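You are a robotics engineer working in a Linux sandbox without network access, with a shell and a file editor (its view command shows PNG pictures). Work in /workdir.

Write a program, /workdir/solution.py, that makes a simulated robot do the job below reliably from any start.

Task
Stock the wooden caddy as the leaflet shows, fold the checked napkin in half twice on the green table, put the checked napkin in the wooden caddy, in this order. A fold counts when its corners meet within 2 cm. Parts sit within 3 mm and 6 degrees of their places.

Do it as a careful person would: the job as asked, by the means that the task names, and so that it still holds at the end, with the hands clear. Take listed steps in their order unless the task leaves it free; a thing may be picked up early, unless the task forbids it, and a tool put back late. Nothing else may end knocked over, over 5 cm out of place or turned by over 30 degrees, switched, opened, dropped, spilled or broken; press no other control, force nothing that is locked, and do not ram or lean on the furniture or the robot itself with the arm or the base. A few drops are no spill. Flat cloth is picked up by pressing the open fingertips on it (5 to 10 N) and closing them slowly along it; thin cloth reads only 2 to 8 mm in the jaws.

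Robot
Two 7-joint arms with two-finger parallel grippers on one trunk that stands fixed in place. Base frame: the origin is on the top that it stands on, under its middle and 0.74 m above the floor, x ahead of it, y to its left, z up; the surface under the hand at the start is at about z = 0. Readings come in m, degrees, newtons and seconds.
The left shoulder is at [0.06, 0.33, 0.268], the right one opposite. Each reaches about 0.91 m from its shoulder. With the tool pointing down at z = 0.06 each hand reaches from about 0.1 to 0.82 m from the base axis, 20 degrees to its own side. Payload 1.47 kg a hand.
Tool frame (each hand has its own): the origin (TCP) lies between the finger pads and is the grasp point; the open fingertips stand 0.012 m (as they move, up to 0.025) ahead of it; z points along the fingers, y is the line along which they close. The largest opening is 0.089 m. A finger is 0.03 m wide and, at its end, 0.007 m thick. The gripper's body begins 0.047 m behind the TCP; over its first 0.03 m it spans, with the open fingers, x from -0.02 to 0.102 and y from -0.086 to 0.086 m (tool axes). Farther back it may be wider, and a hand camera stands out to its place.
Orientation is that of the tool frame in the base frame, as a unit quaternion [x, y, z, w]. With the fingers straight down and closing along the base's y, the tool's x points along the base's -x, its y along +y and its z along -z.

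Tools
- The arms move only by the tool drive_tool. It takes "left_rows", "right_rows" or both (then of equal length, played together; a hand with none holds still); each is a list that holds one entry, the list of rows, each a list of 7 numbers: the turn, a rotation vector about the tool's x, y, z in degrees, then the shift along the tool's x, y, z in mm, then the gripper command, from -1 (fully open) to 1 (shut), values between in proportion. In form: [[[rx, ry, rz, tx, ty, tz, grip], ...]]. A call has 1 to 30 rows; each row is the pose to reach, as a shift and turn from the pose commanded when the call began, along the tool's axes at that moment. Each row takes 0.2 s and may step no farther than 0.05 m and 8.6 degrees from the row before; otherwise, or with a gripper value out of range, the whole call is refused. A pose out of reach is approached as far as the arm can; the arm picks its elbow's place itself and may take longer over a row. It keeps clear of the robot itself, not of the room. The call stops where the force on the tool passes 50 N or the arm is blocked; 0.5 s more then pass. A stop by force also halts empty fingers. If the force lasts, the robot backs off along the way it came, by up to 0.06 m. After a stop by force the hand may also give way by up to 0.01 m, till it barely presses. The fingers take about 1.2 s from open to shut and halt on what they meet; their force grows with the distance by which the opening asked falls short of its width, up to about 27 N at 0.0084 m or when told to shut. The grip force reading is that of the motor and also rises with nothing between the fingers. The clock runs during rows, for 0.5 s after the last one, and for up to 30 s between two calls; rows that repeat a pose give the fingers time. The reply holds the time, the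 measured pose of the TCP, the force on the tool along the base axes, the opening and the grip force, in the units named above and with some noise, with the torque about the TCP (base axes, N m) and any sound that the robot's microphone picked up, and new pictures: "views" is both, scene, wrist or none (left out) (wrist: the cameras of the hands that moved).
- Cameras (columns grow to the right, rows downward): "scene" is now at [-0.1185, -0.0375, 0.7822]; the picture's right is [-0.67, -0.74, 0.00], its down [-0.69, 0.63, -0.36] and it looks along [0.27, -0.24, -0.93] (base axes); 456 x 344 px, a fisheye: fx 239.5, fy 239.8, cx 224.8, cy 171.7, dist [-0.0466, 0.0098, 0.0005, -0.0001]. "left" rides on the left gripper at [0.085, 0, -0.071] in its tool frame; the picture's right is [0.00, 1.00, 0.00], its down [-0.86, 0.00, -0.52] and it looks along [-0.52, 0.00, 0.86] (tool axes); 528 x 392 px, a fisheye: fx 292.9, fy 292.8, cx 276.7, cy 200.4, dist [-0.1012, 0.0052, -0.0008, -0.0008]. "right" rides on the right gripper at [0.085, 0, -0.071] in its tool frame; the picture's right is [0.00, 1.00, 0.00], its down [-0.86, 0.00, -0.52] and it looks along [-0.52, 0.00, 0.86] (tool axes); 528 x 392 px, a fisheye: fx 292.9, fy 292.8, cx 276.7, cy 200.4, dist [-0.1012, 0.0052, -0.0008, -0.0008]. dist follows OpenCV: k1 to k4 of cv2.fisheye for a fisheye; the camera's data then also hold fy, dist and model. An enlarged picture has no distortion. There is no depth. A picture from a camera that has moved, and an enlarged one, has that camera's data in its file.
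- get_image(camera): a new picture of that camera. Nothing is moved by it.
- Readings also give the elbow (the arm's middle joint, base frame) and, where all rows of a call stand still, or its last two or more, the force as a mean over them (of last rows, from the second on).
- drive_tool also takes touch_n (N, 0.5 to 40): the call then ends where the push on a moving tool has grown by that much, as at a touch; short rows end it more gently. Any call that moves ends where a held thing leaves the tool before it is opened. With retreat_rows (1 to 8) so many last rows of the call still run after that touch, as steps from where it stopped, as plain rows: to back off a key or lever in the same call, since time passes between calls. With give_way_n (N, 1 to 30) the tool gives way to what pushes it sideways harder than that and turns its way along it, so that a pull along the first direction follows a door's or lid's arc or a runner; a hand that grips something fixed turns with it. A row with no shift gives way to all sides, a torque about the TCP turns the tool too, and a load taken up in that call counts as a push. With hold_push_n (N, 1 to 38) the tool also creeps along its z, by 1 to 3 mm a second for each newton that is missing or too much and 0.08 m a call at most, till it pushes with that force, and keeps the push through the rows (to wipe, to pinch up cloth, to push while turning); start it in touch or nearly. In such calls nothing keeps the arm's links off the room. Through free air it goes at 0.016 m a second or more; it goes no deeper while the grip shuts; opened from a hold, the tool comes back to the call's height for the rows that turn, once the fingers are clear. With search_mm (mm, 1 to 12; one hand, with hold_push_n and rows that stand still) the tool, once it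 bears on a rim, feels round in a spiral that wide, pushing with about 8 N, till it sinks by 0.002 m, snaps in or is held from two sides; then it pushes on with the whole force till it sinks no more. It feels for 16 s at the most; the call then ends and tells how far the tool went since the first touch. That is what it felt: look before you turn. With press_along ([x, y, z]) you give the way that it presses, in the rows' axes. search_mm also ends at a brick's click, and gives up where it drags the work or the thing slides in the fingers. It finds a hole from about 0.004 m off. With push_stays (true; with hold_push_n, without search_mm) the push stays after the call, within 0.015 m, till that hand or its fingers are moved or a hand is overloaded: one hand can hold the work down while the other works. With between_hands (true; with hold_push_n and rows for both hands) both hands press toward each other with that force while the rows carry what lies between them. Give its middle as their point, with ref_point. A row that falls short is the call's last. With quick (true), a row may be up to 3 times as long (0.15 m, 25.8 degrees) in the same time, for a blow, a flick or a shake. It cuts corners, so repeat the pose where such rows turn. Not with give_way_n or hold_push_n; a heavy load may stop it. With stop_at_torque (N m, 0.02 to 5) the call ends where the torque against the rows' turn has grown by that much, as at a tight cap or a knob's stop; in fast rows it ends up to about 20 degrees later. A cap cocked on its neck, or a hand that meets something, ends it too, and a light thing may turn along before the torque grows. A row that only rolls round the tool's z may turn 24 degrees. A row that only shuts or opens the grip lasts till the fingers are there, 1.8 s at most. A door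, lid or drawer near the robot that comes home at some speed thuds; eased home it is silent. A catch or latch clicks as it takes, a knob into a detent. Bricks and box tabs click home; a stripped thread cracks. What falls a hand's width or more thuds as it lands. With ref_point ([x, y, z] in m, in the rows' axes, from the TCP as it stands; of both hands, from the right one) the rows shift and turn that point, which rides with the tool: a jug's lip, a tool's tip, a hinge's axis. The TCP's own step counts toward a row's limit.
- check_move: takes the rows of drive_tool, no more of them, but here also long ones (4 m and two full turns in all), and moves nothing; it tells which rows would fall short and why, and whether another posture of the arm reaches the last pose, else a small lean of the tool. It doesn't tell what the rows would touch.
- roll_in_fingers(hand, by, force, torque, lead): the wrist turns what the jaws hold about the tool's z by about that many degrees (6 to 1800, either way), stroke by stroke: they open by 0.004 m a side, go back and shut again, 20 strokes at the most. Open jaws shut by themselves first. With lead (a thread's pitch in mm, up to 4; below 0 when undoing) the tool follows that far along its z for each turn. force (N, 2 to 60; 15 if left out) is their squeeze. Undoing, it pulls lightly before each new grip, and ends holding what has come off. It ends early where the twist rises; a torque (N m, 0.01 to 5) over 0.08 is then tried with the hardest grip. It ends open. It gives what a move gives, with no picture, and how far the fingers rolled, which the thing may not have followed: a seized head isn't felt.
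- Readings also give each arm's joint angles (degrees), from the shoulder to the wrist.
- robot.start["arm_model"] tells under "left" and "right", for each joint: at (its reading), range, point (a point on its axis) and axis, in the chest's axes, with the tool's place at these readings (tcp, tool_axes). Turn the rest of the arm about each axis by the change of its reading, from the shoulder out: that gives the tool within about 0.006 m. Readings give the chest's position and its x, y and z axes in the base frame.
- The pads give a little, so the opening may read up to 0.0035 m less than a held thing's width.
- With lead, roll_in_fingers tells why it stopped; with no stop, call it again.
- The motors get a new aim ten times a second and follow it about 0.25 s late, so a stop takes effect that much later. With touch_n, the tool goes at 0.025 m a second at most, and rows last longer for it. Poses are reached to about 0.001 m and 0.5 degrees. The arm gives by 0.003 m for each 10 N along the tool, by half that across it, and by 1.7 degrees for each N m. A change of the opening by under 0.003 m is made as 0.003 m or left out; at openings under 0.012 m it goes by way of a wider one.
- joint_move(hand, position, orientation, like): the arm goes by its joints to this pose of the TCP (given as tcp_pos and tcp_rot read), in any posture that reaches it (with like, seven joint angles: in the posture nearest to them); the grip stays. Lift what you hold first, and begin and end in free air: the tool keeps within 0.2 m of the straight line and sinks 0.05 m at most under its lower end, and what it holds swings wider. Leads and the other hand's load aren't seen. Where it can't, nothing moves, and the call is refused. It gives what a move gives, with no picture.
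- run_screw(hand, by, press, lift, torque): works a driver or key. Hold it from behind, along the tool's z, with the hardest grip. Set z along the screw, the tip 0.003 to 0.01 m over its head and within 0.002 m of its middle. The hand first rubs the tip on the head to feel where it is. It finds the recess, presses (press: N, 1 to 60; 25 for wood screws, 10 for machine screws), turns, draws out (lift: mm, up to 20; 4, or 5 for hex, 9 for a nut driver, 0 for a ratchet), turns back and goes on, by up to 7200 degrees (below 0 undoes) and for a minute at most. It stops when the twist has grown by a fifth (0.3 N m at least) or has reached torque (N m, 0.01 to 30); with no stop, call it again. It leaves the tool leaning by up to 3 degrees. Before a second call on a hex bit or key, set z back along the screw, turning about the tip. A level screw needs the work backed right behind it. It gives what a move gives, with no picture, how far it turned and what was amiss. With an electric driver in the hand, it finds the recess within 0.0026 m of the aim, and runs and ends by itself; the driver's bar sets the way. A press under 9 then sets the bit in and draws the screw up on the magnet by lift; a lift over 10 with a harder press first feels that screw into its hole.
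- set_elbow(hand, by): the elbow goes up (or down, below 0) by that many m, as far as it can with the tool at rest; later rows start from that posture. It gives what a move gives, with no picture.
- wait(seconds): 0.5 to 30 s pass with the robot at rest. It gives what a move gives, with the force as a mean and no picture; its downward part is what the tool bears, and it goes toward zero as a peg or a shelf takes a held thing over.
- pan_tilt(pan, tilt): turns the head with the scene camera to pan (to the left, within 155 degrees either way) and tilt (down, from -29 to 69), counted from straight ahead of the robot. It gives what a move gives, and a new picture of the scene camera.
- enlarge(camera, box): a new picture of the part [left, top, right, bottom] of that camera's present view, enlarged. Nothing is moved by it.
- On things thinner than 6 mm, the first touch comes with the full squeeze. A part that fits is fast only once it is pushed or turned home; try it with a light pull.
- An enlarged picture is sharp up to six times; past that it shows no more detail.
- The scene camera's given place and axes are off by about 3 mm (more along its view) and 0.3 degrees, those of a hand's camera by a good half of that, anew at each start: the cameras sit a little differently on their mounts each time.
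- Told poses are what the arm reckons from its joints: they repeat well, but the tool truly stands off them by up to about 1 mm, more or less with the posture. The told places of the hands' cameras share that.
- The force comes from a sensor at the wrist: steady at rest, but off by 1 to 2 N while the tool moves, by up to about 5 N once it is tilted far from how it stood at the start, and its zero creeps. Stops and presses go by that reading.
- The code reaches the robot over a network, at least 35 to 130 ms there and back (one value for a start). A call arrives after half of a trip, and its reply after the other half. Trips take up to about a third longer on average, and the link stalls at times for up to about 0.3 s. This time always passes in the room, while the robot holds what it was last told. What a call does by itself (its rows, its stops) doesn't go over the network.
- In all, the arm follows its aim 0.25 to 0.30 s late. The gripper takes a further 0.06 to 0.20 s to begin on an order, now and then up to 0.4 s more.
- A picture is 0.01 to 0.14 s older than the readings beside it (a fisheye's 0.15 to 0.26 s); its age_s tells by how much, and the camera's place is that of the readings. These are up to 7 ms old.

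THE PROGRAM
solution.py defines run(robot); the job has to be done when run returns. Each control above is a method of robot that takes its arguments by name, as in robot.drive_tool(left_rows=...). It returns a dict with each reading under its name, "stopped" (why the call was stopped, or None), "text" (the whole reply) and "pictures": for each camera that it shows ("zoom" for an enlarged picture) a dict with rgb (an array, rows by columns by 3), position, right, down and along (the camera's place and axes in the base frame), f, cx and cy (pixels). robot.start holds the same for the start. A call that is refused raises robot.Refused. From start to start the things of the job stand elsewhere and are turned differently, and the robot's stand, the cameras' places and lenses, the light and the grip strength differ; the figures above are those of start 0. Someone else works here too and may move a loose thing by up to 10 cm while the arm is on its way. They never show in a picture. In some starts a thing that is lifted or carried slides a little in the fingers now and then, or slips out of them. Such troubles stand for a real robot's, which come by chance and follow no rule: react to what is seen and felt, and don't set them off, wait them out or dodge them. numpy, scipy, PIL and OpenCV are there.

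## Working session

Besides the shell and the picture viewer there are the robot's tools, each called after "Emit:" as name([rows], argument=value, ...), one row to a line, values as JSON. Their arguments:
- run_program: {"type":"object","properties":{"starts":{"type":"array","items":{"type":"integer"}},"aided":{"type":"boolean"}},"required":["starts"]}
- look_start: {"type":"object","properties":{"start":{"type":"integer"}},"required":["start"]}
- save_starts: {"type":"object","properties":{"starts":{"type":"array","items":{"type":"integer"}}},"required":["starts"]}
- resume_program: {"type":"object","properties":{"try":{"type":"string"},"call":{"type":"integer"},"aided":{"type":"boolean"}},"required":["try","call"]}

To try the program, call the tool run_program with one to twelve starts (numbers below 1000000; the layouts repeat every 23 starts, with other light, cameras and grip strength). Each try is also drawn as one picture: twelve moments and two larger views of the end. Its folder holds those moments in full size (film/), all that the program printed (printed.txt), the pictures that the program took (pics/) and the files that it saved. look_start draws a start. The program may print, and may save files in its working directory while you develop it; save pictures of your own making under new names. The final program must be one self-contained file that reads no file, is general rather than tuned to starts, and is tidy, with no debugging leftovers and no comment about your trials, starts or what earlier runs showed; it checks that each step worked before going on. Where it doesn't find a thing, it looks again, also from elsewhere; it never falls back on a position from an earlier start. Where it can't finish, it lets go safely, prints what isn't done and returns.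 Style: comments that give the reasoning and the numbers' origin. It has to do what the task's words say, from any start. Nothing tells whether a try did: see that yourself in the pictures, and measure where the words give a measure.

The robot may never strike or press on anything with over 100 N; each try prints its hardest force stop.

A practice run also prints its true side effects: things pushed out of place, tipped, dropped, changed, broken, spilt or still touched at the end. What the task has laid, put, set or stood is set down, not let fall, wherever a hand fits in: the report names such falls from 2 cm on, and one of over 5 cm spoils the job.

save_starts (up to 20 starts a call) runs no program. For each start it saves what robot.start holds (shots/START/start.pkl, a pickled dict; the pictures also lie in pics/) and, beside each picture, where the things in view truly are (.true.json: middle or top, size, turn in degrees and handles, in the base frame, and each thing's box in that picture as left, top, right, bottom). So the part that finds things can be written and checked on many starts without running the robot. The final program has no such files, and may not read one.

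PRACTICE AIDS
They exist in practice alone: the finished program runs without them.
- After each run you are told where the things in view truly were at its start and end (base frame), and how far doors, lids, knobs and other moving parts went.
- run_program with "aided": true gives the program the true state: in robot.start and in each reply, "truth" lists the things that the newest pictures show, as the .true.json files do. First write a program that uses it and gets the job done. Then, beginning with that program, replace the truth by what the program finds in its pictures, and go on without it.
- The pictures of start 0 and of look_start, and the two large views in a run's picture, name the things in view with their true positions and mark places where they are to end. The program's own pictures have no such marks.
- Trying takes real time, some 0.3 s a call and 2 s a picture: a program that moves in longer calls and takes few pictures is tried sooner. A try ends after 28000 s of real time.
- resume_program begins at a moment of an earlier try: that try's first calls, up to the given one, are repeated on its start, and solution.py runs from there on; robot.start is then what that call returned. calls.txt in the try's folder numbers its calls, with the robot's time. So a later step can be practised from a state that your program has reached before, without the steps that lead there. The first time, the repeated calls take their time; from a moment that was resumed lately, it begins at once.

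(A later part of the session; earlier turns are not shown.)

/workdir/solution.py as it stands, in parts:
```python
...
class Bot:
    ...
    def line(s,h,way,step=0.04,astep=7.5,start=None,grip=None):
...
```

```bash
cd /workdir && cat dev/e1.py; cat tmp/u.py tmp/o.py tmp/v.sh tmp/mont.py; ls runs; ls shots/0 shots/0/pics
```

```text
NAMES=['white shaker','black shaker','red sauce bottle','green sauce bottle','orange sauce bottle','ranch bottle','lime juice bottle']
def things(r):
    t=r.get('truth'); t=t.get('things',[]) if isinstance(t,dict) else t or []
    return {x['name']:x for x in t if 'centre' in x}
def run(robot):
    b=Bot(robot); h='right'; R=down(135); T0=things(robot.start); T0=dict(T0)
    b.go('right',[0.45,-0.45,0.40]); jgo(b,'left',[0.3,0.3,0.25],down(180))
    jgo(b,h,ab(-0.64,0.17,0.22),R)
    for k,n in enumerate(NAMES):
        b.go(h,ab(-0.66,0.17,0.22),R,grip=gcmd(0.055))
        T=things(robot.get_image(camera=h)); p=np.array(T[n]['centre']); top=T[n]['foot_top_z'][1]
        for m,x in T.items():
            if m in T0 and m not in NAMES[:k] and np.linalg.norm(np.array(x['centre'])-T0[m]['centre'])>0.003: print('MOVED',k,m,np.round(toab(x['centre'])-toab(T0[m]['centre']),3),x.get('yaw'))
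        T0.update(T)
        g=np.array([p[0],p[1],top-0.033]); b.go(h,g*[1,1,0]+[0,0,0.14]); x=things(robot.get_image(camera=h))[n]
        if np.linalg.norm(x['centre']-p)>0.003:
            print('MOVED late',n,np.round(toab(x['centre'])-toab(p),3)); p=np.array(x['centre']); g[:2]=p[:2]; b.go(h,g*[1,1,0]+[0,0,0.14])
        b.go(h,g); b.play({h:[(b.pos(h),b.rot(h),1)]}); S=f"{n[:5]} w{b.st[h+'_gripper_width']} f{b.st[h+'_grasp_force']}"
        def rel():
            x=things(robot.get_image(camera=h)).get(n)
            if not x: return ' none'
            d=np.array(x['centre'])-b.pos(h)-(p-g); return f" {np.round(1000*np.r_[toab(d),d[2]]).astype(int).tolist()}t{x['tilt']}"
        q=ab(-0.6397+0.04*k,0.04,g[2]-0.008)
        b.go(h,g+[0,0,0.11]); S+=rel()
        r=b.play({h:b.line(h,[(q+[0,0,0.125],None),(q+[0,0,0.036],None)])}); S+=rel()
        if b.st[h+'_gripper_width']<0.01: print(S,'lost',notes(r)); continue
        r=b.go(h,q+[0,0,-0.002],touch_n=6); S+=f" z{1000*(b.pos(h)[2]-q[2]):.1f} F{b.st[h+'_force']}"
        if b.pos(h)[2]-q[2]>0.02:
            r=b.play({h:[(b.pos(h),b.rot(h),1)]*3},hold_push_n=8,search_mm=6); S+=f" search z{1000*(b.pos(h)[2]-q[2]):.1f} {np.round(1000*toab(b.pos(h)-q),1)}"
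            if k==0: print(notes(r))
        b.play({h:[(b.pos(h),b.rot(h),gcmd(0.05))]}); b.go(h,b.pos(h)+[0,0,0.1])
        x=things(robot.get_image(camera=h)).get(n)
        print(S,x and (np.round(1000*toab(x['centre'])).astype(int).tolist(),x['foot_top_z'][0],x['tilt']))
exec(open('dev/lib0.py').read())
import json,glob,sys,os
sys.path.insert(0,'tmp')
from mont import mont
np.set_printoptions(precision=4,suppress=True,linewidth=150)
def load(f):
    c=json.load(open(f[:-4]+'.json')); c={k:(np.array(v) if isinstance(v,list) else v) for k,v in c.items()}
    c['rgb']=cv2.imread(f)[...,::-1].copy(); return c
def ortho_ab(c,a0,a1,b0,b1,z=0.001,res=0.001):
    A,B=np.meshgrid(np.arange(a1,a0,-res),np.arange(b1,b0,-res))
    P=np.stack([(B-A)*0.70711,(A+B)*0.70711,np.full_like(A,z)],-1)
    uv=project(c,P).astype(np.float32)
    return cv2.remap(c['rgb'],uv[...,0],uv[...,1],cv2.INTER_CUBIC)
def toab(p): p=np.array(p); return np.stack([(p[...,1]-p[...,0])*0.70711,(p[...,0]+p[...,1])*0.70711],-1)
import sys; exec(open('tmp/u.py').read())
# usage: o.py cols res a0 a1 b0 b1 files
cols=int(sys.argv[1]); res=float(sys.argv[2])/1000; A=[float(x)/1000 for x in sys.argv[3:7]]; fs=sys.argv[7:]
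ims=[]
for f in fs:
    im=ortho_ab(load(f),*A,res=res)[...,::-1].copy()
    for a in np.arange(np.ceil(A[0]*10)/10,A[1],0.1): cv2.putText(im,f'|{a:.1f}',(int((A[1]-a)/res)-2,im.shape[0]-3),0,0.4,(255,255,0))
    for a in np.arange(np.ceil(A[2]*10)/10,A[3],0.1): cv2.putText(im,f'_{a:.1f}',(0,int((A[3]-a)/res)),0,0.4,(255,255,0))
    ims.append(im)
mont(ims,'tmp/a.png',cols,1.0,[f.split('/')[1]+' '+f.split('/')[-1][:3] for f in fs])
#!/bin/bash
# usage: v.sh cols scale regex nruns
date
python3 tmp/mont.py tmp/a.png ${1:-4} ${2:-0.8} $(for d in $(ls -d runs/*/ | sort | tail -${4:-1}); do ls $d/pics/*.png | grep -E "${3:-zoom|left|right}" | grep -v /000_; done)
import sys,cv2,numpy as np
def mont(files,out,cols=4,scale=1.0,labels=None):
    ims=[cv2.imread(f) if isinstance(f,str) else f for f in files]
    ims=[cv2.resize(i,None,fx=scale,fy=scale,interpolation=cv2.INTER_CUBIC if scale>1 else cv2.INTER_AREA) for i in ims]
    h=max(i.shape[0] for i in ims);w=max(i.shape[1] for i in ims)
    rows=(len(ims)+cols-1)//cols
    M=np.zeros((rows*h,cols*w,3),np.uint8)
    for k,i in enumerate(ims):
        i=i.copy()
        cv2.putText(i,str(labels[k] if labels else k),(5,18),0,0.6,(0,255,255),2)
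        M[k//cols*h:k//cols*h+i.shape[0],k%cols*w:k%cols*w+i.shape[1]]=i
    cv2.imwrite(out,M)
if __name__=='__main__':
    mont(sys.argv[4:],sys.argv[1],int(sys.argv[2]),float(sys.argv[3]),[f.split('/')[-1][:-4] for f in sys.argv[4:]])
003_start4
004_start0
005_start0
006_start0
007_start0
008_start0
008_start1
008_start2
008_start3
009_start0
009_start1
009_start2
009_start3
009_start4
009_start5
010_start0
010_start1
010_start2
010_start3
011_start0
012_start0
013_start0
014_start0
015_start0
015_start1
015_start2
015_start3
016_start0
017_start0
017_start1
018_start0
018_start1
019_start0
019_start1
020_start1
021_start1
022_start0
022_start1
022_start2
022_start3
023_start0
023_start24
023_start25
023_start26
023_start27
023_start28
shots/0:
pics
start.pkl

shots/0/pics:
000_left.json
000_left.png
000_left.true.json
000_right.json
000_right.png
000_right.true.json
000_scene.json
000_scene.png
000_scene.true.json
```

View /workdir/start0/pics/000_scene.png

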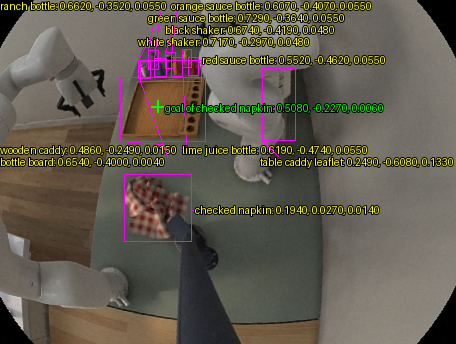

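```bash
cd /workdir && ls runs/005_start0/pics | grep png | tr '\n' ' '; ls runs/023_start24/pics | grep png | tr '\n' ' '; cat shots/0/pics/000_scene.true.json | head -c 3500; echo; cat shots/0/pics/000_scene.json; python3 tmp/mont.py tmp/a.png 6 0.55 shots/{0,1,2,3,4,5,6,7,8,9,10,11,12,13,14,15,16,17,18,19,20,21,22}/pics/000_scene.png
```

```text
000_left.png 000_right.png 000_scene.png 005_right.png 006_zoom.png 007_zoom.png 008_zoom.png 010_right.png 011_zoom.png 012_zoom.png 014_right.png 015_zoom.png 018_right.png 019_zoom.png 021_scene.png 022_zoom.png 024_left.png 025_zoom.png 000_left.png 000_right.png 000_scene.png 006_right.png 008_right.png 013_right.png 015_right.png 022_right.png 024_right.png 026_right.png 031_right.png 033_right.png 040_right.png 042_right.png 044_right.png 049_right.png 051_right.png 057_right.png 059_right.png 062_right.png 066_right.png 069_right.png 075_right.png 077_right.png 080_right.png 084_right.png 087_right.png 093_right.png 095_right.png 098_right.png 102_right.png 105_right.png 111_right.png 113_right.png 115_right.png 120_right.png 123_right.png 129_right.png {"time_s": 0.0, "things": [{"name": "white shaker", "centre": [0.717, -0.297, 0.048], "size": [0.03, 0.03, 0.079], "yaw": 135.0, "tilt": 0, "foot_top_z": [0.008, 0.087], "box": [138, 61, 150, 78]}, {"name": "black shaker", "centre": [0.674, -0.419, 0.048], "size": [0.03, 0.03, 0.079], "yaw": 135.0, "tilt": 0, "foot_top_z": [0.008, 0.087], "box": [165, 52, 175, 68]}, {"name": "red sauce bottle", "centre": [0.552, -0.462, 0.055], "size": [0.03, 0.03, 0.093], "yaw": 135.0, "tilt": 0, "foot_top_z": [0.008, 0.101], "box": [188, 57, 198, 75]}, {"name": "green sauce bottle", "centre": [0.729, -0.364, 0.055], "size": [0.03, 0.03, 0.093], "yaw": 135.0, "tilt": 0, "foot_top_z":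 [0.008, 0.101], "box": [148, 50, 158, 69]}, {"name": "orange sauce bottle", "centre": [0.607, -0.407, 0.055], "size": [0.03, 0.03, 0.093], "yaw": 135.0, "tilt": 0, "foot_top_z": [0.008, 0.101], "box": [171, 57, 182, 76]}, {"name": "ranch bottle", "centre": [0.662, -0.352, 0.055], "size": [0.03, 0.03, 0.093], "yaw": 135.0, "tilt": 0, "foot_top_z": [0.008, 0.101], "box": [154, 58, 166, 76]}, {"name": "lime juice bottle", "centre": [0.619, -0.474, 0.055], "size": [0.03, 0.03, 0.093], "yaw": 135.0, "tilt": 0, "foot_top_z": [0.008, 0.101], "box": [182, 49, 191, 67]}, {"name": "checked napkin", "centre": [0.194, 0.027, 0.014], "corners": [[0.306, 0.03, 0.016], [0.168, 0.155, 0.001], [0.054, 0.047, 0.023], [0.12, -0.092, 0.001]], "top_z": 0.052, "own_corners": [[0.247, 0.031, 0.001], [0.231, -0.056, 0.004], [0.12, -0.092, 0.001], [0.168, 0.155, 0.001]], "lies_open": 0.35, "box": [124, 174, 191, 241]}, {"name": "green table", "top": [0.214, -0.26, 0.0], "size": [1.21, 0.815], "yaw": 135.0}, {"name": "wooden caddy", "top": [0.508, -0.227, 0.006], "size": [0.27, 0.232], "yaw": 135.0}, {"name": "table caddy leaflet", "centre": [0.249, -0.608, 0.133], "size": [0.42, 0.193, 0.265], "yaw": 127.0, "tilt": 0, "foot_top_z": [0.0, 0.265], "box": [262, 68, 295, 140]}, {"name": "wooden caddy", "centre": [0.486, -0.249, 0.015], "size": [0.29, 0.315, 0.03], "yaw": 135.0, "tilt": 0, "foot_top_z": [0.0, 0.03], "box": [120, 77, 205, 141]}, {"name": "bottle board", "centre": [0.654, -0.4, 0.004], "size": [0.1, 0.29, 0.008], "yaw": 135.0, "tilt": 0, "foot_top_z": [0.0, 0.008], "box": [140, 60, 201, 81]}]}
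{"position": [-0.1185, -0.0375, 0.7822], "right": [-0.671, -0.7415, 0.0], "down": [-0.6911, 0.6254, -0.3624], "along": [0.2687, -0.2431, -0.932], "f": 239.5, "cx": 224.8, "cy": 171.7, "fy": 239.8, "dist": [-0.0466, 0.0098, 0.0005, -0.0001], "model": "fisheye", "age_s": 0.18}
```

View /workdir/tmp/a.png

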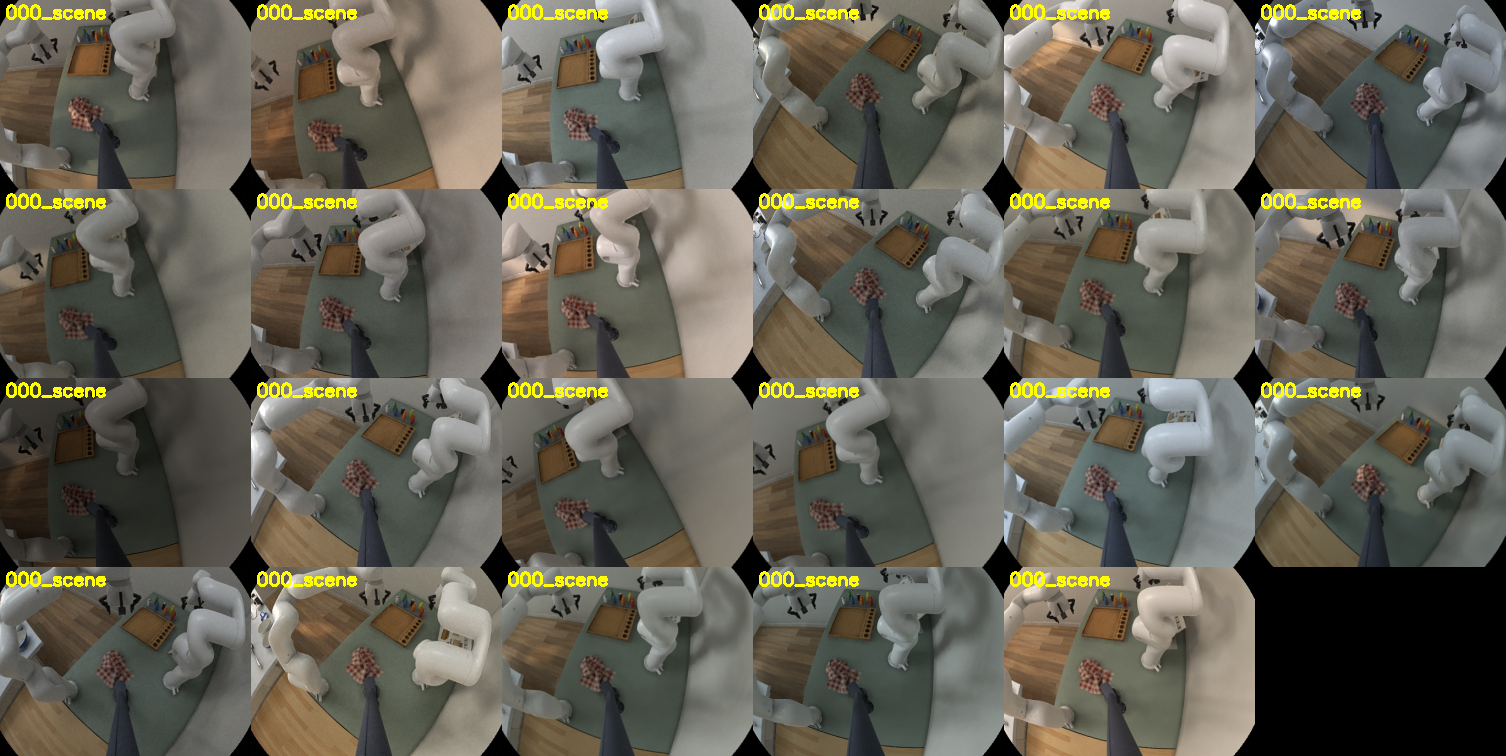

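```bash
cd /workdir && python3 tmp/mont.py tmp/a.png 3 0.95 runs/005_start0/pics/{005_right,006_zoom,007_zoom,008_zoom,010_right,011_zoom,012_zoom,014_right,015_zoom}.png; python3 tmp/mont.py tmp/b.png 3 0.95 runs/005_start0/pics/{018_right,019_zoom,021_scene,022_zoom,024_left,025_zoom}.png;  python3 tmp/mont.py tmp/c.png 3 0.95 runs/023_start24/pics/{006,008,013,015,022,024,026,031,033}_right.png
```

```text
(no output)
```

View /workdir/tmp/a.png

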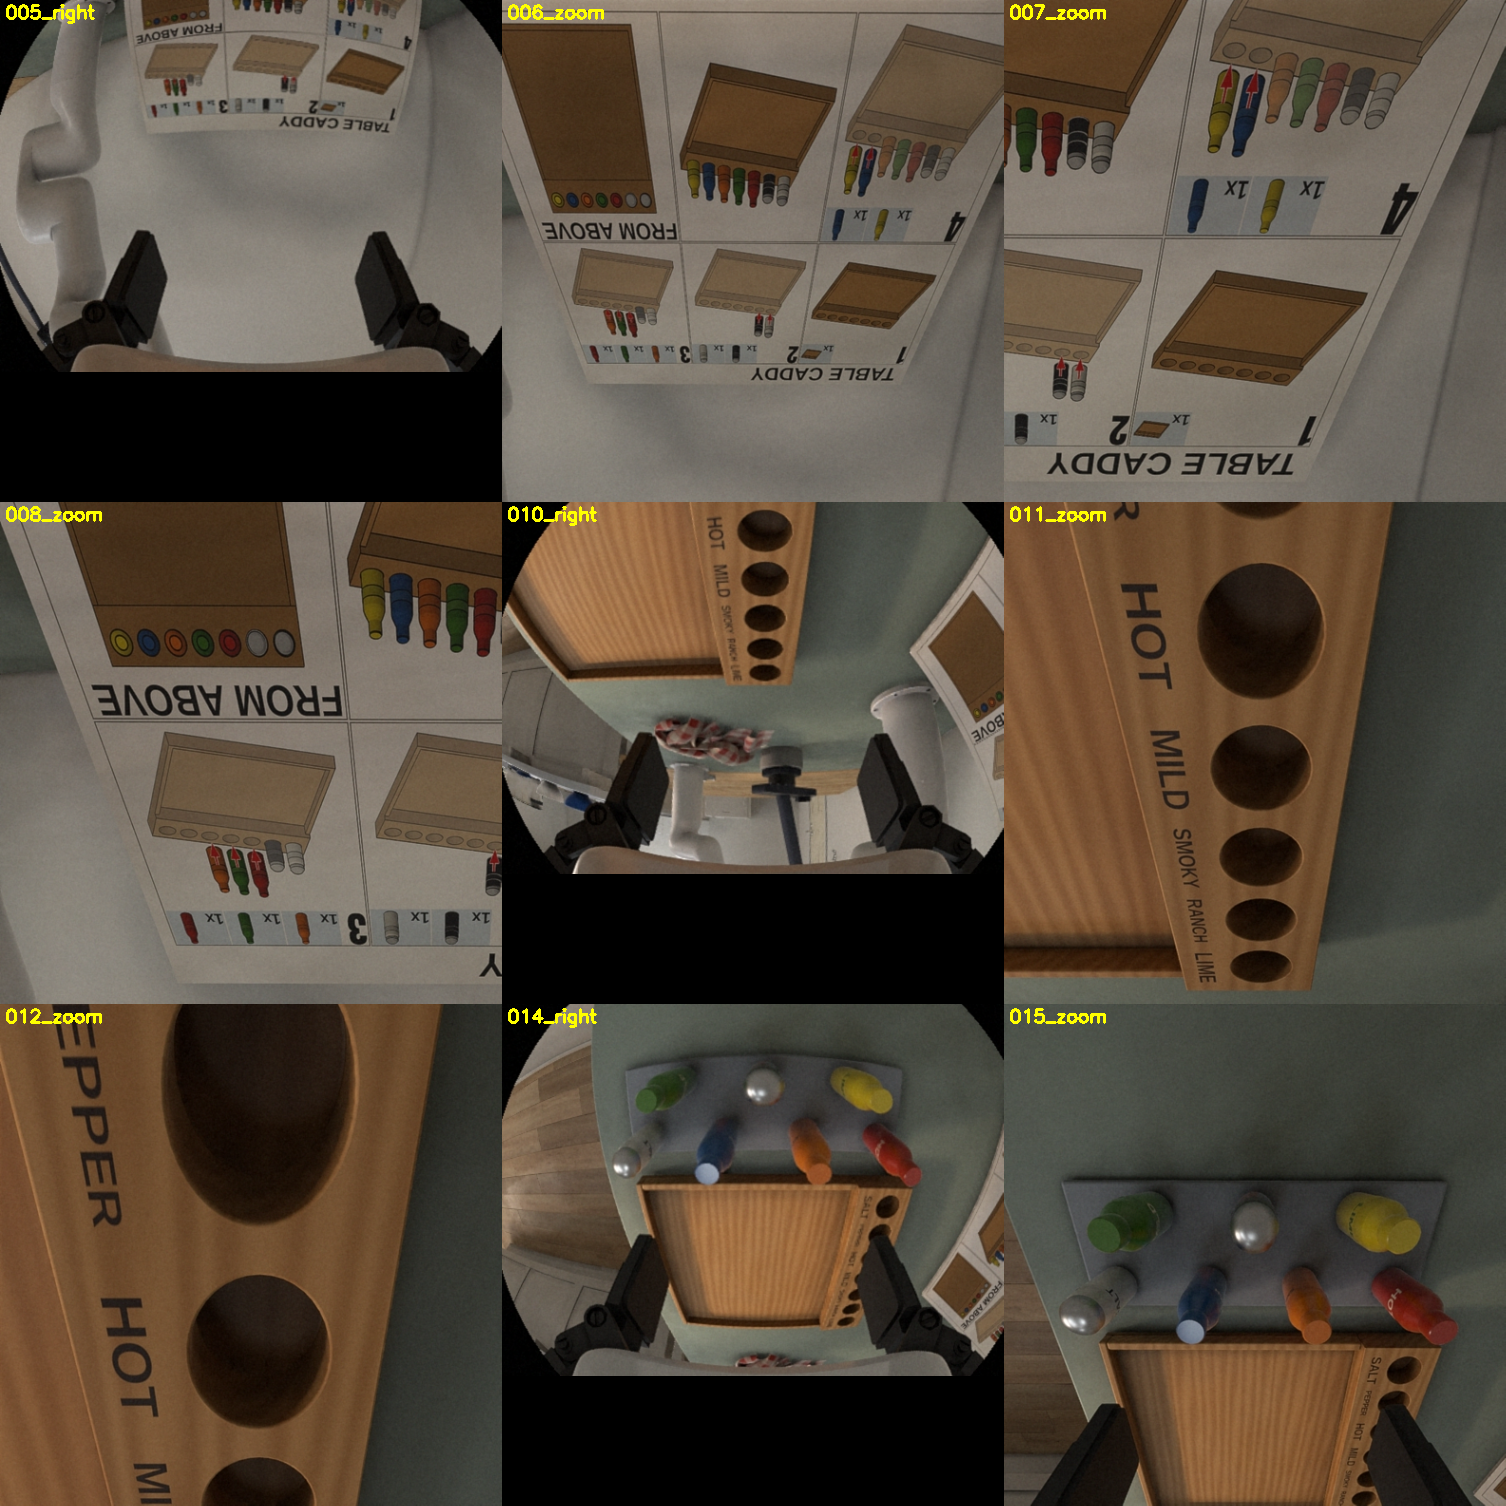

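View /workdir/tmp/b.png

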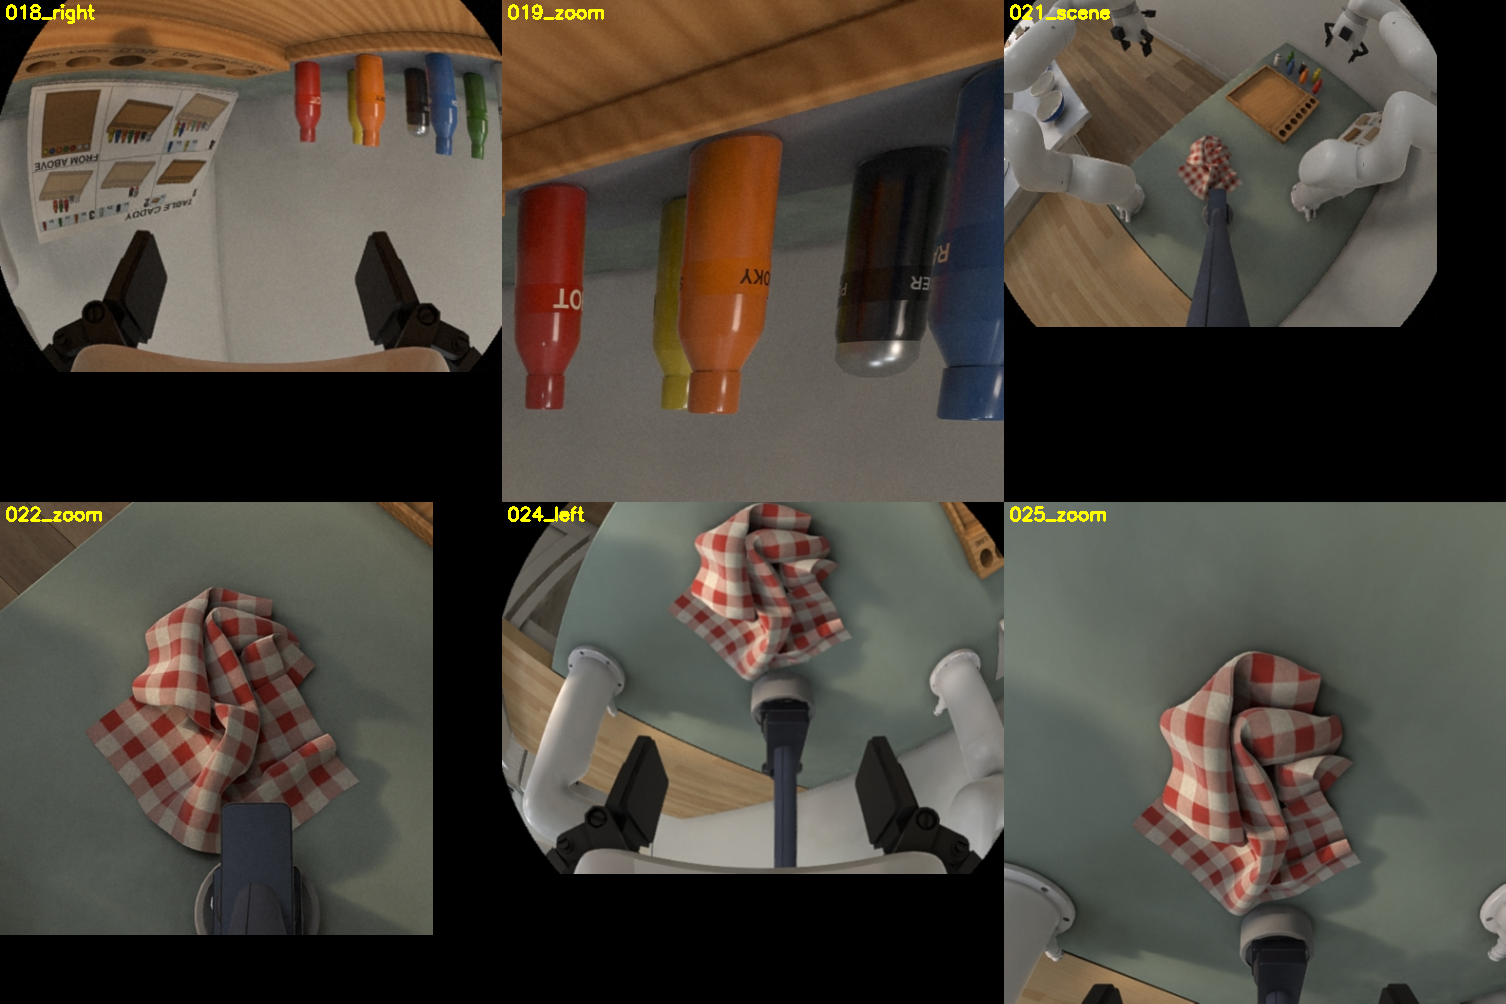

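View /workdir/tmp/c.png

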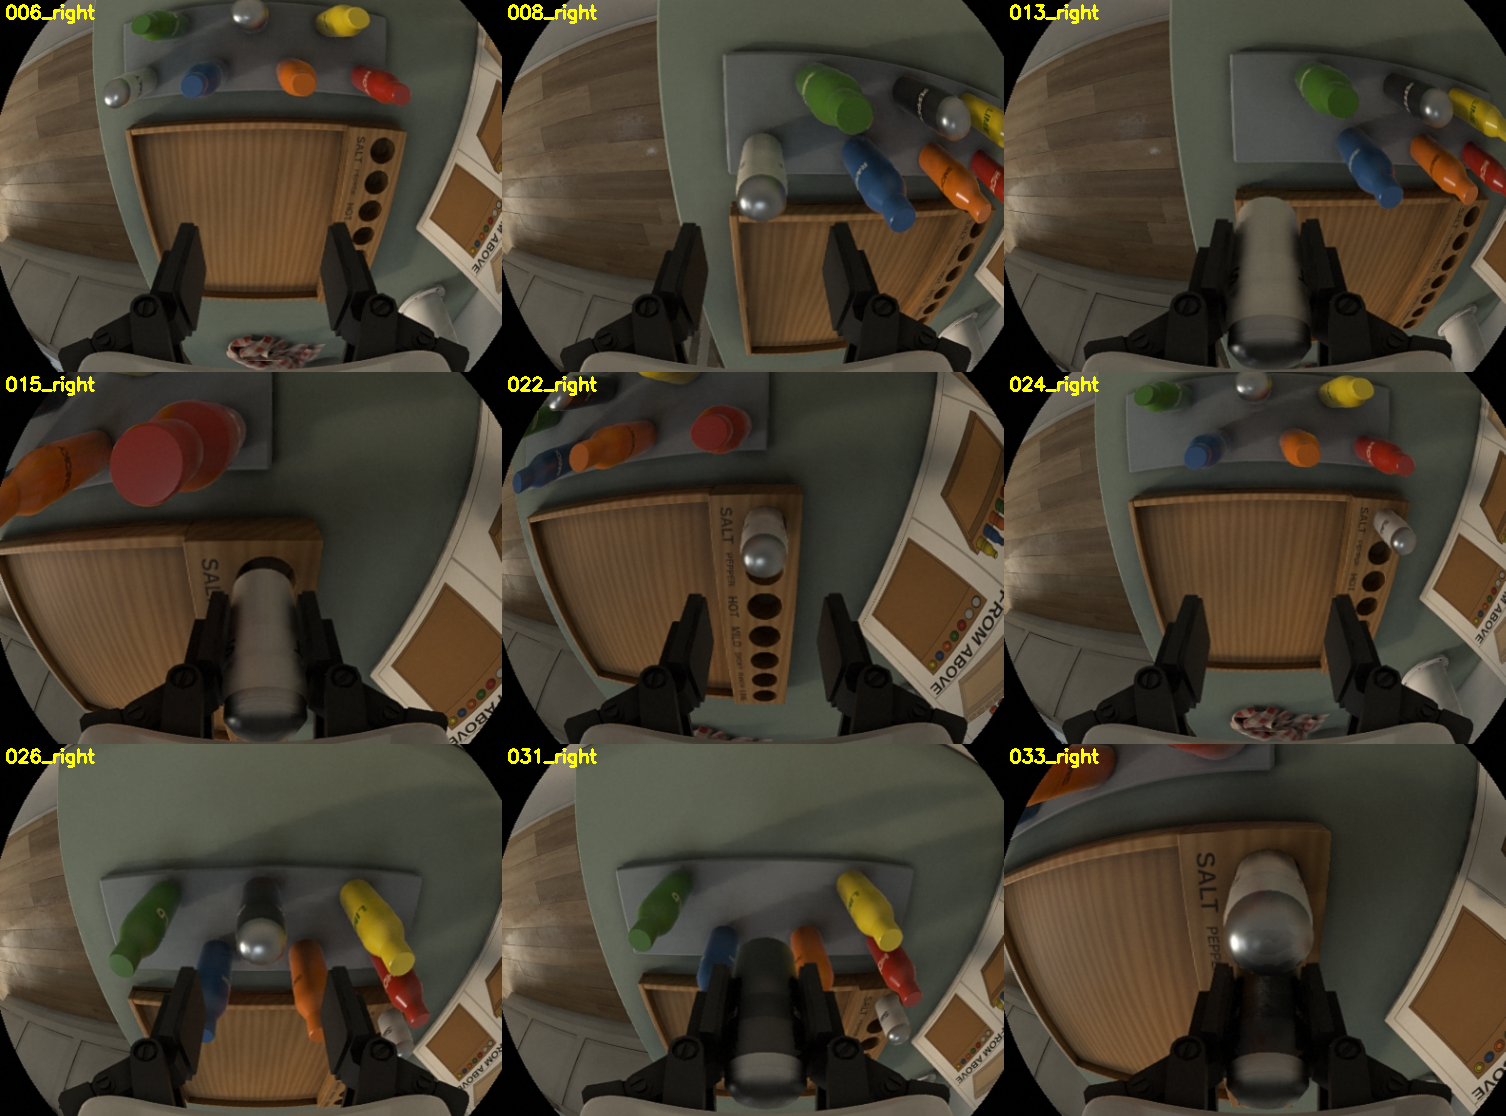

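```bash
cd /workdir && ls runs/023_start27 runs/023_start27/pics | head -30; cat runs/023_start27/printed.txt; sed -n 60,85p runs/023_start27/calls.txt | cut -c1-260; sed -n 239,262p dev/lib0.py | cut -c1-220
```

```text
runs/023_start27:
calls.txt
film
film.png
pics
printed.txt
solution.py

runs/023_start27/pics:
000_left.json
000_left.png
000_right.json
000_right.png
000_scene.json
000_scene.png
006_right.json
006_right.png
009_right.json
009_right.png
013_right.json
013_right.png
016_right.json
016_right.png
022_right.json
022_right.png
024_right.json
024_right.png
026_right.json
026_right.png
031_right.json
stopped: stopped in row 3 (right hand): it sank and bears again, or is held from two sides; the com
['the right tool went since the first touch: [-0.0023, 0.0005, -0.0172]', 'stopped in row 3 (right hand): it sank and bears again, or is held from two sides; the commanded pose is now the measured one']
white w0.03 f27.7 [-1, 0, 2]t1 [-1, 0, 2]t1 z26.2 F[-1.5, 0.3, 0.6] search z8.8 [ 1.5 -2. ] ([-639, 38], 0.008, 0)
stopped: stopped in row 3 (right hand): it sank and bears again, or is held from two sides; the com
black w0.03 f28.3 [0, 0, -1]t0 [-1, 0, -2]t0 z28.4 F[0.0, -0.9, -0.5] search z8.5 [-0.6 -1.8] ([-601, 38], 0.008, 0)
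stopped: stopped in row 3 (right hand): it sank and bears again, or is held from two sides; the com
red s w0.03 f27.9 [0, 0, 0]t1 [0, 1, -1]t0 z28.9 F[-0.8, -1.3, 0.7] search z8.0 [-0.7 -1.9] ([-561, 37], 0.008, 0)
stopped: stopped in row 3 (right hand): it sank and bears again, or is held from two sides; the com
green w0.03 f27.8 [-1, 0, 2]t0 [0, 0, 1]t0 z29.2 F[-0.8, -0.6, 1.2] search z7.1 [-1.5 -2. ] ([-522, 38], 0.008, 0)
stopped: stopped in row 3 (right hand): the held thing left the tool; the commanded pose is now the
orang w0.03 f28.1 [-5, -1, -110]t0 [-242, 101, -28]t0 lost []
stopped: stopped in row 3 (right hand): it sank and bears again, or is held from two sides; the com
ranch w0.03 f28.1 [0, 1, 2]t0 [0, 1, 0]t0 z27.8 F[-0.9, -1.1, -0.1] search z6.9 [-0.5 -1.3] ([-441, 39], 0.008, 0)
stopped: stopped in row 3 (right hand): it sank and bears again, or is held from two sides; the com
lime  w0.03 f27.6 [0, -1, -1]t1 [0, 0, -2]t1 z30.3 F[0.1, -1.5, 0.2] search z9.1 [-1.5 -1.3] ([-401, 39], 0.008, 0)
60 83.7 s drive_tool
61 84.9 s drive_tool
62 86.2 s drive_tool
63 86.3 s get_image
64 87.9 s drive_tool
65 88.0 s get_image
66 89.4 s drive_tool
67 89.5 s get_image
68 90.7 s drive_tool
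69 92.3 s drive_tool
70 93.8 s drive_tool
71 93.9 s get_image
72 96.6 s drive_tool
73 96.7 s get_image
74 98.7 s drive_tool
75 98.8 s get_image
76 100.9 s drive_tool
77 101.0 s get_image
78 102.9 s drive_tool
79 104.3 s drive_tool
80 105.6 s drive_tool
81 105.7 s get_image
82 108.8 s drive_tool
83 108.9 s get_image
84 110.2 s drive_tool
85 114.1 s drive_tool
    r=b.play({h:[(*q,gcmd(w))]*8},hold_push_n=push)
    s0=f"{np.round(tip(b,h)-p,4)} F{b.st[h+'_force']} T{b.st[h+'_wrist_torque']}"
    q,Q=(b.pos(h),b.rot(h))
    ws=list(np.linspace(w,0.013,int((w-0.013)/dw)+1))[1:]
    rows=[(q-out*pin*(w-x)/2,Q,gcmd(x)) for x in ws]+[(q-out*pin*(w-0.008)/2,Q,1)]+[(q-out*pin*(w-0.003)/2,Q,1)]*3
    r=b.play({h:rows},hold_push_n=push)
    if lift: b.go(h,b.pos(h)+[0,0,lift])
    print('pinch',h,s0,'w',b.st[h+'_gripper_width'],b.st[h+'_grasp_force'],r['stopped'] or '')
    return b.st[h+'_gripper_width']>0.0008
def notes(r): return [l for l in r['text'].split('\n') if not l.startswith(('left_','right_','chest','head','clock','left joints allow','right joints allow'))]
def chk(b,ways):
    a={}
    for h,w in ways.items():
        p0,R0=b.pos(h),b.rot(h)
        a[h+'_rows']=[[[*map(float,(R0.inv()*R).as_rotvec(degrees=True)),*map(float,1000*R0.inv().apply(q-p0)),float(b.grip[h])] for q,R in w]]
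    return b.r.check_move(**a)
def pinch5(b,h,edge,out,R,e=0.03,gap=0.008,push=7,bias=2.0,lift=0.0,pin=1.0,dw=0.0036,film=0):
    w=e+gap; edge=np.array([edge[0],edge[1],0.0]); p=edge+out*(gap-w/2); R=lean(R,out,bias)
    b.play({h:b.line(h,[tipgo(p+[0,0,0.05],R),tipgo(p+[0,0,0.016],R),tipgo(p+[0,0,0.006],R)],grip=gcmd(w))})
    q=(b.pos(h),b.rot(h))
    r=b.play({h:[(*q,gcmd(w))]*8},hold_push_n=push)
    s0=f"{np.round(1000*(tip(b,h)-p),1)} F{b.st[h+'_force']} T{b.st[h+'_wrist_torque']}"
    q,Q=(b.pos(h),b.rot(h))
    ws=list(np.linspace(w,0.013,int((w-0.013)/dw)+1))[1:]
```

```bash
mkdir -p /workdir/src && cd /workdir && cat > src/10_base.py <<'EOF'
import cv2
import numpy as np
from scipy.optimize import least_squares
from scipy.spatial.transform import Rotation as Rot

# ---------------------------------------------------------------------------
# The robot (figures from its data sheet unless said otherwise)
# ---------------------------------------------------------------------------
HANDS = ("left", "right")
SIDE = {"left": 1, "right": -1}
SHOULDER = {"left": np.array([0.06, 0.33, 0.0]), "right": np.array([0.06, -0.33, 0.0])}
UP = np.array([0.0, 0.0, 1.0])
FULL_OPEN = 0.089
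TIP = 0.025            # nearly shut fingertips stand this far ahead of the TCP
ROW_TURN = 7.5         # degrees a row, under the limit of 8.6


class Trouble(Exception):
    """A step can't be finished; the text says what is wrong."""


def unit(v):
    v = np.asarray(v, float)
    return v / np.linalg.norm(v, axis=-1, keepdims=True)


def at(p, z=0.0):
    """The point p, set to the height z."""
    return np.array([p[0], p[1], z], float)


def way(degrees):
    """Level unit vector with that heading."""
    return np.array([np.cos(np.radians(degrees)), np.sin(np.radians(degrees)), 0.0])


def heading(v):
    return np.degrees(np.arctan2(v[1], v[0]))


def wrap(degrees):
    return (degrees + 180) % 360 - 180


def left_of(v):
    return np.cross(UP, v)


def apart(p, q):
    """Level distance."""
    return float(np.hypot(p[0] - q[0], p[1] - q[1]))


def down(facing):
    """Fingers straight down; the hand's camera stands behind them and looks along `facing`."""
    return Rot.from_euler("z", heading(facing), degrees=True) * Rot.from_euler("y", 180, degrees=True)


def lean(rot, toward, degrees):
    """That orientation with the hand's body leaning toward a level direction."""
    return Rot.from_rotvec(left_of(unit(toward)) * np.radians(degrees)) * rot


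def by_tip(point, rot):
    """Pose of the TCP that puts the fingertips at that point."""
    return np.asarray(point, float) - rot.apply([0, 0, TIP]), rot


class Rig:
    """Moves the arms through poses given in the base frame and keeps the newest readings."""

    def __init__(self, robot):
        self.robot = robot
        self.read = dict(robot.start)
        self.opening = {hand: FULL_OPEN for hand in HANDS}     # as last commanded

    def call(self, tool, **arguments):
        reply = getattr(self.robot, tool)(**arguments)
        self.read.update(reply)
        return reply

    def pos(self, hand):
        return np.array(self.read[hand + "_tcp_pos"])

    def rot(self, hand):
        return Rot.from_quat(self.read[hand + "_tcp_rot"])

    def tip(self, hand):
        return self.pos(hand) + self.rot(hand).apply([0, 0, TIP])

    def facing(self, hand):
        return unit(at(self.rot(hand).apply([-1, 0, 0])))

    def width(self, hand):
        return self.read[hand + "_gripper_width"]

    def force(self, hand):
        return np.array(self.read[hand + "_force"])

    def play(self, paths, **options):
        """Runs rows of (position, orientation, opening) per hand; returns why it stopped, or None.

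        Rows count from the commanded pose. Taking the measured pose for it makes
        each call take out the following error that the one before left."""
        count = max(map(len, paths.values()))
        base = {hand: (self.pos(hand), self.rot(hand)) for hand in paths}
        for first in range(0, count, 30):
            rows = {}
            for hand, path in paths.items():
                part = (path + path[-1:] * (count - len(path)))[first:first + 30]
                origin, back = base[hand][0], base[hand][1].inv()
                rows[hand + "_rows"] = [[np.r_[(back * rot).as_rotvec(degrees=True), 1000 * back.apply(pos - origin),
                                               1 - 2 * opening / FULL_OPEN].tolist() for pos, rot, opening in part]]
                base[hand], self.opening[hand] = part[-1][:2], part[-1][2]
            stopped = self.call("drive_tool", views="none", **rows, **options)["stopped"]
            if stopped:
                return stopped
        return None

    def move(self, routes, step=0.04, opening=None, rest=0, **options):
        """Takes the hands in step along straight lines through their lists of (position, orientation)."""
        paths = {hand: [] for hand in routes}
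        now = {hand: (self.pos(hand), self.rot(hand)) for hand in routes}
        for goals in zip(*routes.values()):
            legs = {hand: (pos - now[hand][0], (now[hand][1].inv() * rot).as_rotvec())
                    for hand, (pos, rot) in zip(routes, goals)}
            count = max(int(max(np.linalg.norm(shift) / step, np.degrees(np.linalg.norm(turn)) / ROW_TURN)) + 1
                        for shift, turn in legs.values())
            for hand, (shift, turn) in legs.items():
                paths[hand] += [(now[hand][0] + shift * part, now[hand][1] * Rot.from_rotvec(turn * part),
                                 self.opening[hand] if opening is None else opening)
                                for part in np.arange(1, count + 1) / count]
            now = dict(zip(routes, goals))
        return self.play({hand: path + path[-1:] * rest for hand, path in paths.items()}, **options)

    def go(self, hand, pos, rot=None, **options):
        return self.move({hand: [(pos, self.rot(hand) if rot is None else rot)]}, **options)

    def shift(self, hands, by, **options):
        return self.move({hand: [(self.pos(hand) + by, self.rot(hand))] for hand in hands}, **options)

    def stay(self, hand, rows=1, opening=None, **options):
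        opening = self.opening[hand] if opening is None else opening
        return self.play({hand: [(self.pos(hand), self.rot(hand), opening)] * rows}, **options)

    @staticmethod
    def wrist_angle(hand, pos, facing):
        """The last joint's angle with the tool down and the elbow straight above the arm's line."""
        return wrap(SIDE[hand] * (heading(facing) - heading(pos - SHOULDER[hand]) - 180))

    def swing(self, hand, pos, facing):
        """A move by the joints into the elbow-up posture, which unwinds the wrist if need be."""
        like = [-SIDE[hand] * heading(pos - SHOULDER[hand]), 10, 0, 110, 0, 60, self.wrist_angle(hand, pos, facing)]
        return self.call("joint_move", hand=hand, position=pos.tolist(), like=[float(a) for a in like],
                         orientation=down(facing).as_quat().tolist())["stopped"]
EOF
cat > dev/aid.py <<'EOF'

def ab(a,b,z=0.0): return np.array([(b-a)*0.70711,(a+b)*0.70711,z])
def toab(p): p=np.array(p); return np.stack([(p[...,1]-p[...,0])*0.70711,(p[...,0]+p[...,1])*0.70711],-1)
UA=ab(1,0); UB=ab(0,1)
NAMES=['white shaker','black shaker','red sauce bottle','green sauce bottle','orange sauce bottle','ranch bottle','lime juice bottle']
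def things(r):
    t=r.get('truth'); t=t.get('things',[]) if isinstance(t,dict) else t or []
    return {x['name']:x for x in t if 'centre' in x}
def mm(p): p=np.array(p); return np.round(1000*np.r_[toab(p),p[2:]],1).tolist()
EOF
cat > dev/e2.py <<'EOF'
import pickle
def run(robot):
    g=Rig(robot); h='right'; T0=dict(things(robot.start)); LOG=[]; rng=np.random.default_rng(int(1e4*abs(robot.start['left_tcp_pos'][1])))
    def pic(tag,cam=h):
        r=g.call('get_image',camera=cam); T=things(r); LOG.append((tag,r['pictures'][cam],T,g.pos(h),g.rot(h).as_quat()))
        for m,x in T.items():
            if m in T0 and m not in done and (np.linalg.norm(np.array(x['centre'])-T0[m]['centre'])>0.003 or x.get('tilt',0)>10): print('MOVED',tag,m,mm(np.array(x['centre'])-T0[m]['centre']),x.get('yaw'),x.get('tilt'))
        T0.update(T); return T
    done=[]
    g.go(h,at(g.pos(h),0.40)); g.swing('left',np.array([0.36,0.3,0.22]),way(180)); g.swing(h,np.array([0.42,-0.45,0.40]),way(180))
    J=[np.round(g.read[x+'_joint angles']).astype(int).tolist() for x in HANDS]
    g.call('pan_tilt',pan=0,tilt=69); pic('scene','scene')
    g.swing(h,ab(-0.50,0.16,0.30),-UB); g.go(h,g.pos(h),lean(down(-UB),UB,20),rest=2); pic('leaf')
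    g.swing(h,ab(-0.46,0.038,0.20),UA); g.stay(h,2); pic('cal')
    g.swing(h,ab(-0.58,0.038,0.20),-UA); g.stay(h,2); pic('cal'); J.append(np.round(g.read[h+'_joint angles']).astype(int).tolist())
    R=down(-UA); E=[]
    g.go(h,ab(-0.72,0.17,0.26)+np.r_[rng.uniform(-0.03,0.03,2),0],R,rest=2); pic('over')
    for k,n in enumerate(NAMES):
        for attempt in range(3):
            for i in range(3):
                p=np.array(T0[n]['centre']); g.go(h,at(p,0.15),R,opening=0.055,rest=2); pic('hover%d'%k)
                if apart(p,T0[n]['centre'])<0.003: break
            if T0[n]['tilt']>10: break
            z=T0[n]['foot_top_z'][0]+0.058; done.append(n)
            g.go(h,at(p,z),R); E.append(np.round(1000*np.linalg.norm(g.pos(h)-at(p,z)),1)); g.stay(h,opening=0)
            q=ab(-0.6397+0.04*k,0.038,0.066)
            s=g.go(h,at(p,0.175),R); z1=g.pos(h)[2]
            if not s: s=g.go(h,at(q,0.175),R,rest=2)
            x=pic('hole%d'%k).get(n)
            if s or g.width(h)<0.01:
                print('LOST',n,mm(g.pos(h)-at(p,z)),x and (mm(x['centre']-p),x['tilt'])); done.pop(); g.go(h,at(g.pos(h),0.2),R,opening=0.055,rest=2); pic('lost'); continue
            d=np.array(x['centre'])-g.pos(h)-(p-at(p,z))
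            if np.linalg.norm(d)>0.003 or x['tilt']>1: print('SLID',n,mm(d),x['tilt'])
            g.go(h,at(q,0.096),R); g.go(h,at(q,0.094),R); s=g.go(h,at(q,0.062),R,touch_n=6); S=f'{1000*(g.pos(h)[2]-q[2]):.1f}'
            if g.pos(h)[2]-q[2]>0.012:
                pic('rim%d'%k); g.stay(h,3,hold_push_n=5,search_mm=4); S+=f' search {mm(g.pos(h)-q)}'
            E.append(S)
            g.stay(h,opening=0.046); g.go(h,at(q,0.15),R,rest=2); pic('in%d'%k)
            break
    g.go(h,ab(-0.50,0.10,0.24),R,rest=2); pic('end')
    print(J); print([str(e) for e in E])
    pickle.dump(LOG,open('log.pkl','wb'))
EOF
cat src/10_base.py dev/aid.py dev/e2.py > solution.py
```

```text
(no output)
```

Emit:
run_program(starts=[29,30], aided=true)

```text
start 29: the program ran to its end; ended at 142 s after 111 calls; force stops 0; side effects: none; picture: runs/024_start29/film.png
truly, at the start (base frame, m): white shaker middle [0.717, -0.297, 0.048], turned 135.0 degrees; black shaker middle [0.674, -0.419, 0.048], turned 135.0 degrees; red sauce bottle middle [0.552, -0.462, 0.055], turned 135.0 degrees; green sauce bottle middle [0.729, -0.364, 0.055], turned 135.0 degrees; orange sauce bottle middle [0.607, -0.407, 0.055], turned 135.0 degrees; ranch bottle middle [0.662, -0.352, 0.055], turned 135.0 degrees; lime juice bottle middle [0.619, -0.474, 0.055], turned 135.0 degrees; checked napkin middle [0.194, 0.027, 0.014], its own corners [[0.247, 0.031, 0.001], [0.231, -0.055, 0.004], [0.12, -0.092, 0.001], [0.168, 0.155, 0.001]], 35% lying open; green table top [0.214, -0.26, 0.0], turned 135.0 degrees; wooden caddy top [0.508, -0.227, 0.006], turned 135.0 degrees; table caddy leaflet middle [0.313, -0.635, 0.133], turned 128.0 degrees; wooden caddy middle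 [0.486, -0.249, 0.015], turned 135.0 degrees
truly, at the end (base frame, m): white shaker middle [0.479, -0.425, 0.048], turned 135.0 degrees; black shaker middle [0.451, -0.397, 0.048], turned 135.0 degrees; red sauce bottle middle [0.423, -0.368, 0.055], turned 135.0 degrees; green sauce bottle middle [0.394, -0.34, 0.055], turned 135.0 degrees; orange sauce bottle middle [0.366, -0.313, 0.055], turned 135.0 degrees; ranch bottle middle [0.338, -0.285, 0.055], turned 136.0 degrees; lime juice bottle middle [0.309, -0.256, 0.055], turned 135.0 degrees; checked napkin middle [0.194, 0.027, 0.014], its own corners [[0.247, 0.031, 0.001], [0.231, -0.055, 0.004], [0.12, -0.092, 0.001], [0.168, 0.155, 0.001]], 35% lying open; green table top [0.214, -0.26, 0.0], turned 135.0 degrees; wooden caddy top [0.508, -0.227, 0.006], turned 135.0 degrees; wooden caddy middle [0.486, -0.249, 0.015], turned 135.0 degrees; bottle board middle [0.654, -0.399, 0.004], turned 135.0 degrees; soup bowl middle [0.368, 0.679, 0.194], turned -135.0 degrees; table caddy leaflet middle [0.313, -0.635, 0.133], turned 128.0 degrees
[[5, -33, 0, 148, 0, 65, 5], [-18, -17, 0, 106, 0, 91, -18], [14, -16, -20, 137, -7, 58, -137]]
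['1.0', '0.0', '0.9', '0.9', '1.2', '-0.3', '1.0', '0.3', '0.9', '0.4', '1.5', '21.3 search [0.3, -0.5, 0.8]', '0.7', '0.2']

start 30: the program ran to its end; ended at 145 s after 111 calls; force stops 0; side effects: none; picture: runs/024_start30/film.png
truly, at the start (base frame, m): white shaker middle [0.717, -0.297, 0.048], turned 135.0 degrees; black shaker middle [0.674, -0.419, 0.048], turned 135.0 degrees; red sauce bottle middle [0.552, -0.462, 0.055], turned 135.0 degrees; green sauce bottle middle [0.729, -0.364, 0.055], turned 135.0 degrees; orange sauce bottle middle [0.607, -0.407, 0.055], turned 135.0 degrees; ranch bottle middle [0.662, -0.352, 0.055], turned 135.0 degrees; lime juice bottle middle [0.619, -0.474, 0.055], turned 135.0 degrees; checked napkin middle [0.194, 0.027, 0.014], its own corners [[0.247, 0.031, 0.001], [0.231, -0.055, 0.004], [0.12, -0.092, 0.001], [0.168, 0.155, 0.001]], 35% lying open; green table top [0.214, -0.26, 0.0], turned 135.0 degrees; wooden caddy top [0.508, -0.227, 0.006], turned 135.0 degrees; wooden caddy middle [0.486, -0.249, 0.015], turned 135.0 degrees; table caddy leaflet middle [0.298, -0.668, 0.133], turned 149.0 degrees; bottle board middle [0.654, -0.399, 0.004], turned 135.0 degrees
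truly, at the end (base frame, m): white shaker middle [0.479, -0.426, 0.048], turned 135.0 degrees; black shaker middle [0.451, -0.398, 0.048], turned 135.0 degrees; red sauce bottle middle [0.423, -0.368, 0.055], turned 134.0 degrees; green sauce bottle middle [0.395, -0.34, 0.055], turned 135.0 degrees; orange sauce bottle middle [0.366, -0.313, 0.055], turned 135.0 degrees; ranch bottle middle [0.338, -0.284, 0.055], turned 135.0 degrees; lime juice bottle middle [0.309, -0.255, 0.055], turned 135.0 degrees; checked napkin middle [0.194, 0.027, 0.014], its own corners [[0.247, 0.031, 0.001], [0.231, -0.055, 0.004], [0.12, -0.092, 0.001], [0.168, 0.155, 0.001]], 35% lying open; green table top [0.214, -0.26, 0.0], turned 135.0 degrees; wooden caddy top [0.508, -0.227, 0.006], turned 135.0 degrees; wooden caddy middle [0.486, -0.249, 0.015], turned 135.0 degrees; bottle board middle [0.654, -0.399, 0.004], turned 135.0 degrees; soup bowl middle [0.368, 0.679, 0.194], turned -135.0 degrees; table caddy leaflet middle [0.298, -0.668, 0.133], turned 149.0 degrees
[[5, -34, 0, 148, 0, 65, 5], [-20, -18, 1, 106, 0, 91, -19], [12, -16, -19, 137, -6, 58, -138]]
['0.9', '-0.1', '0.4', '0.1', '0.9', '19.7 search [0.3, -0.7, -0.2]', '0.4', '0.3', '1.5', '0.4', '1.0', '0.0', '0.8', '0.6']
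```

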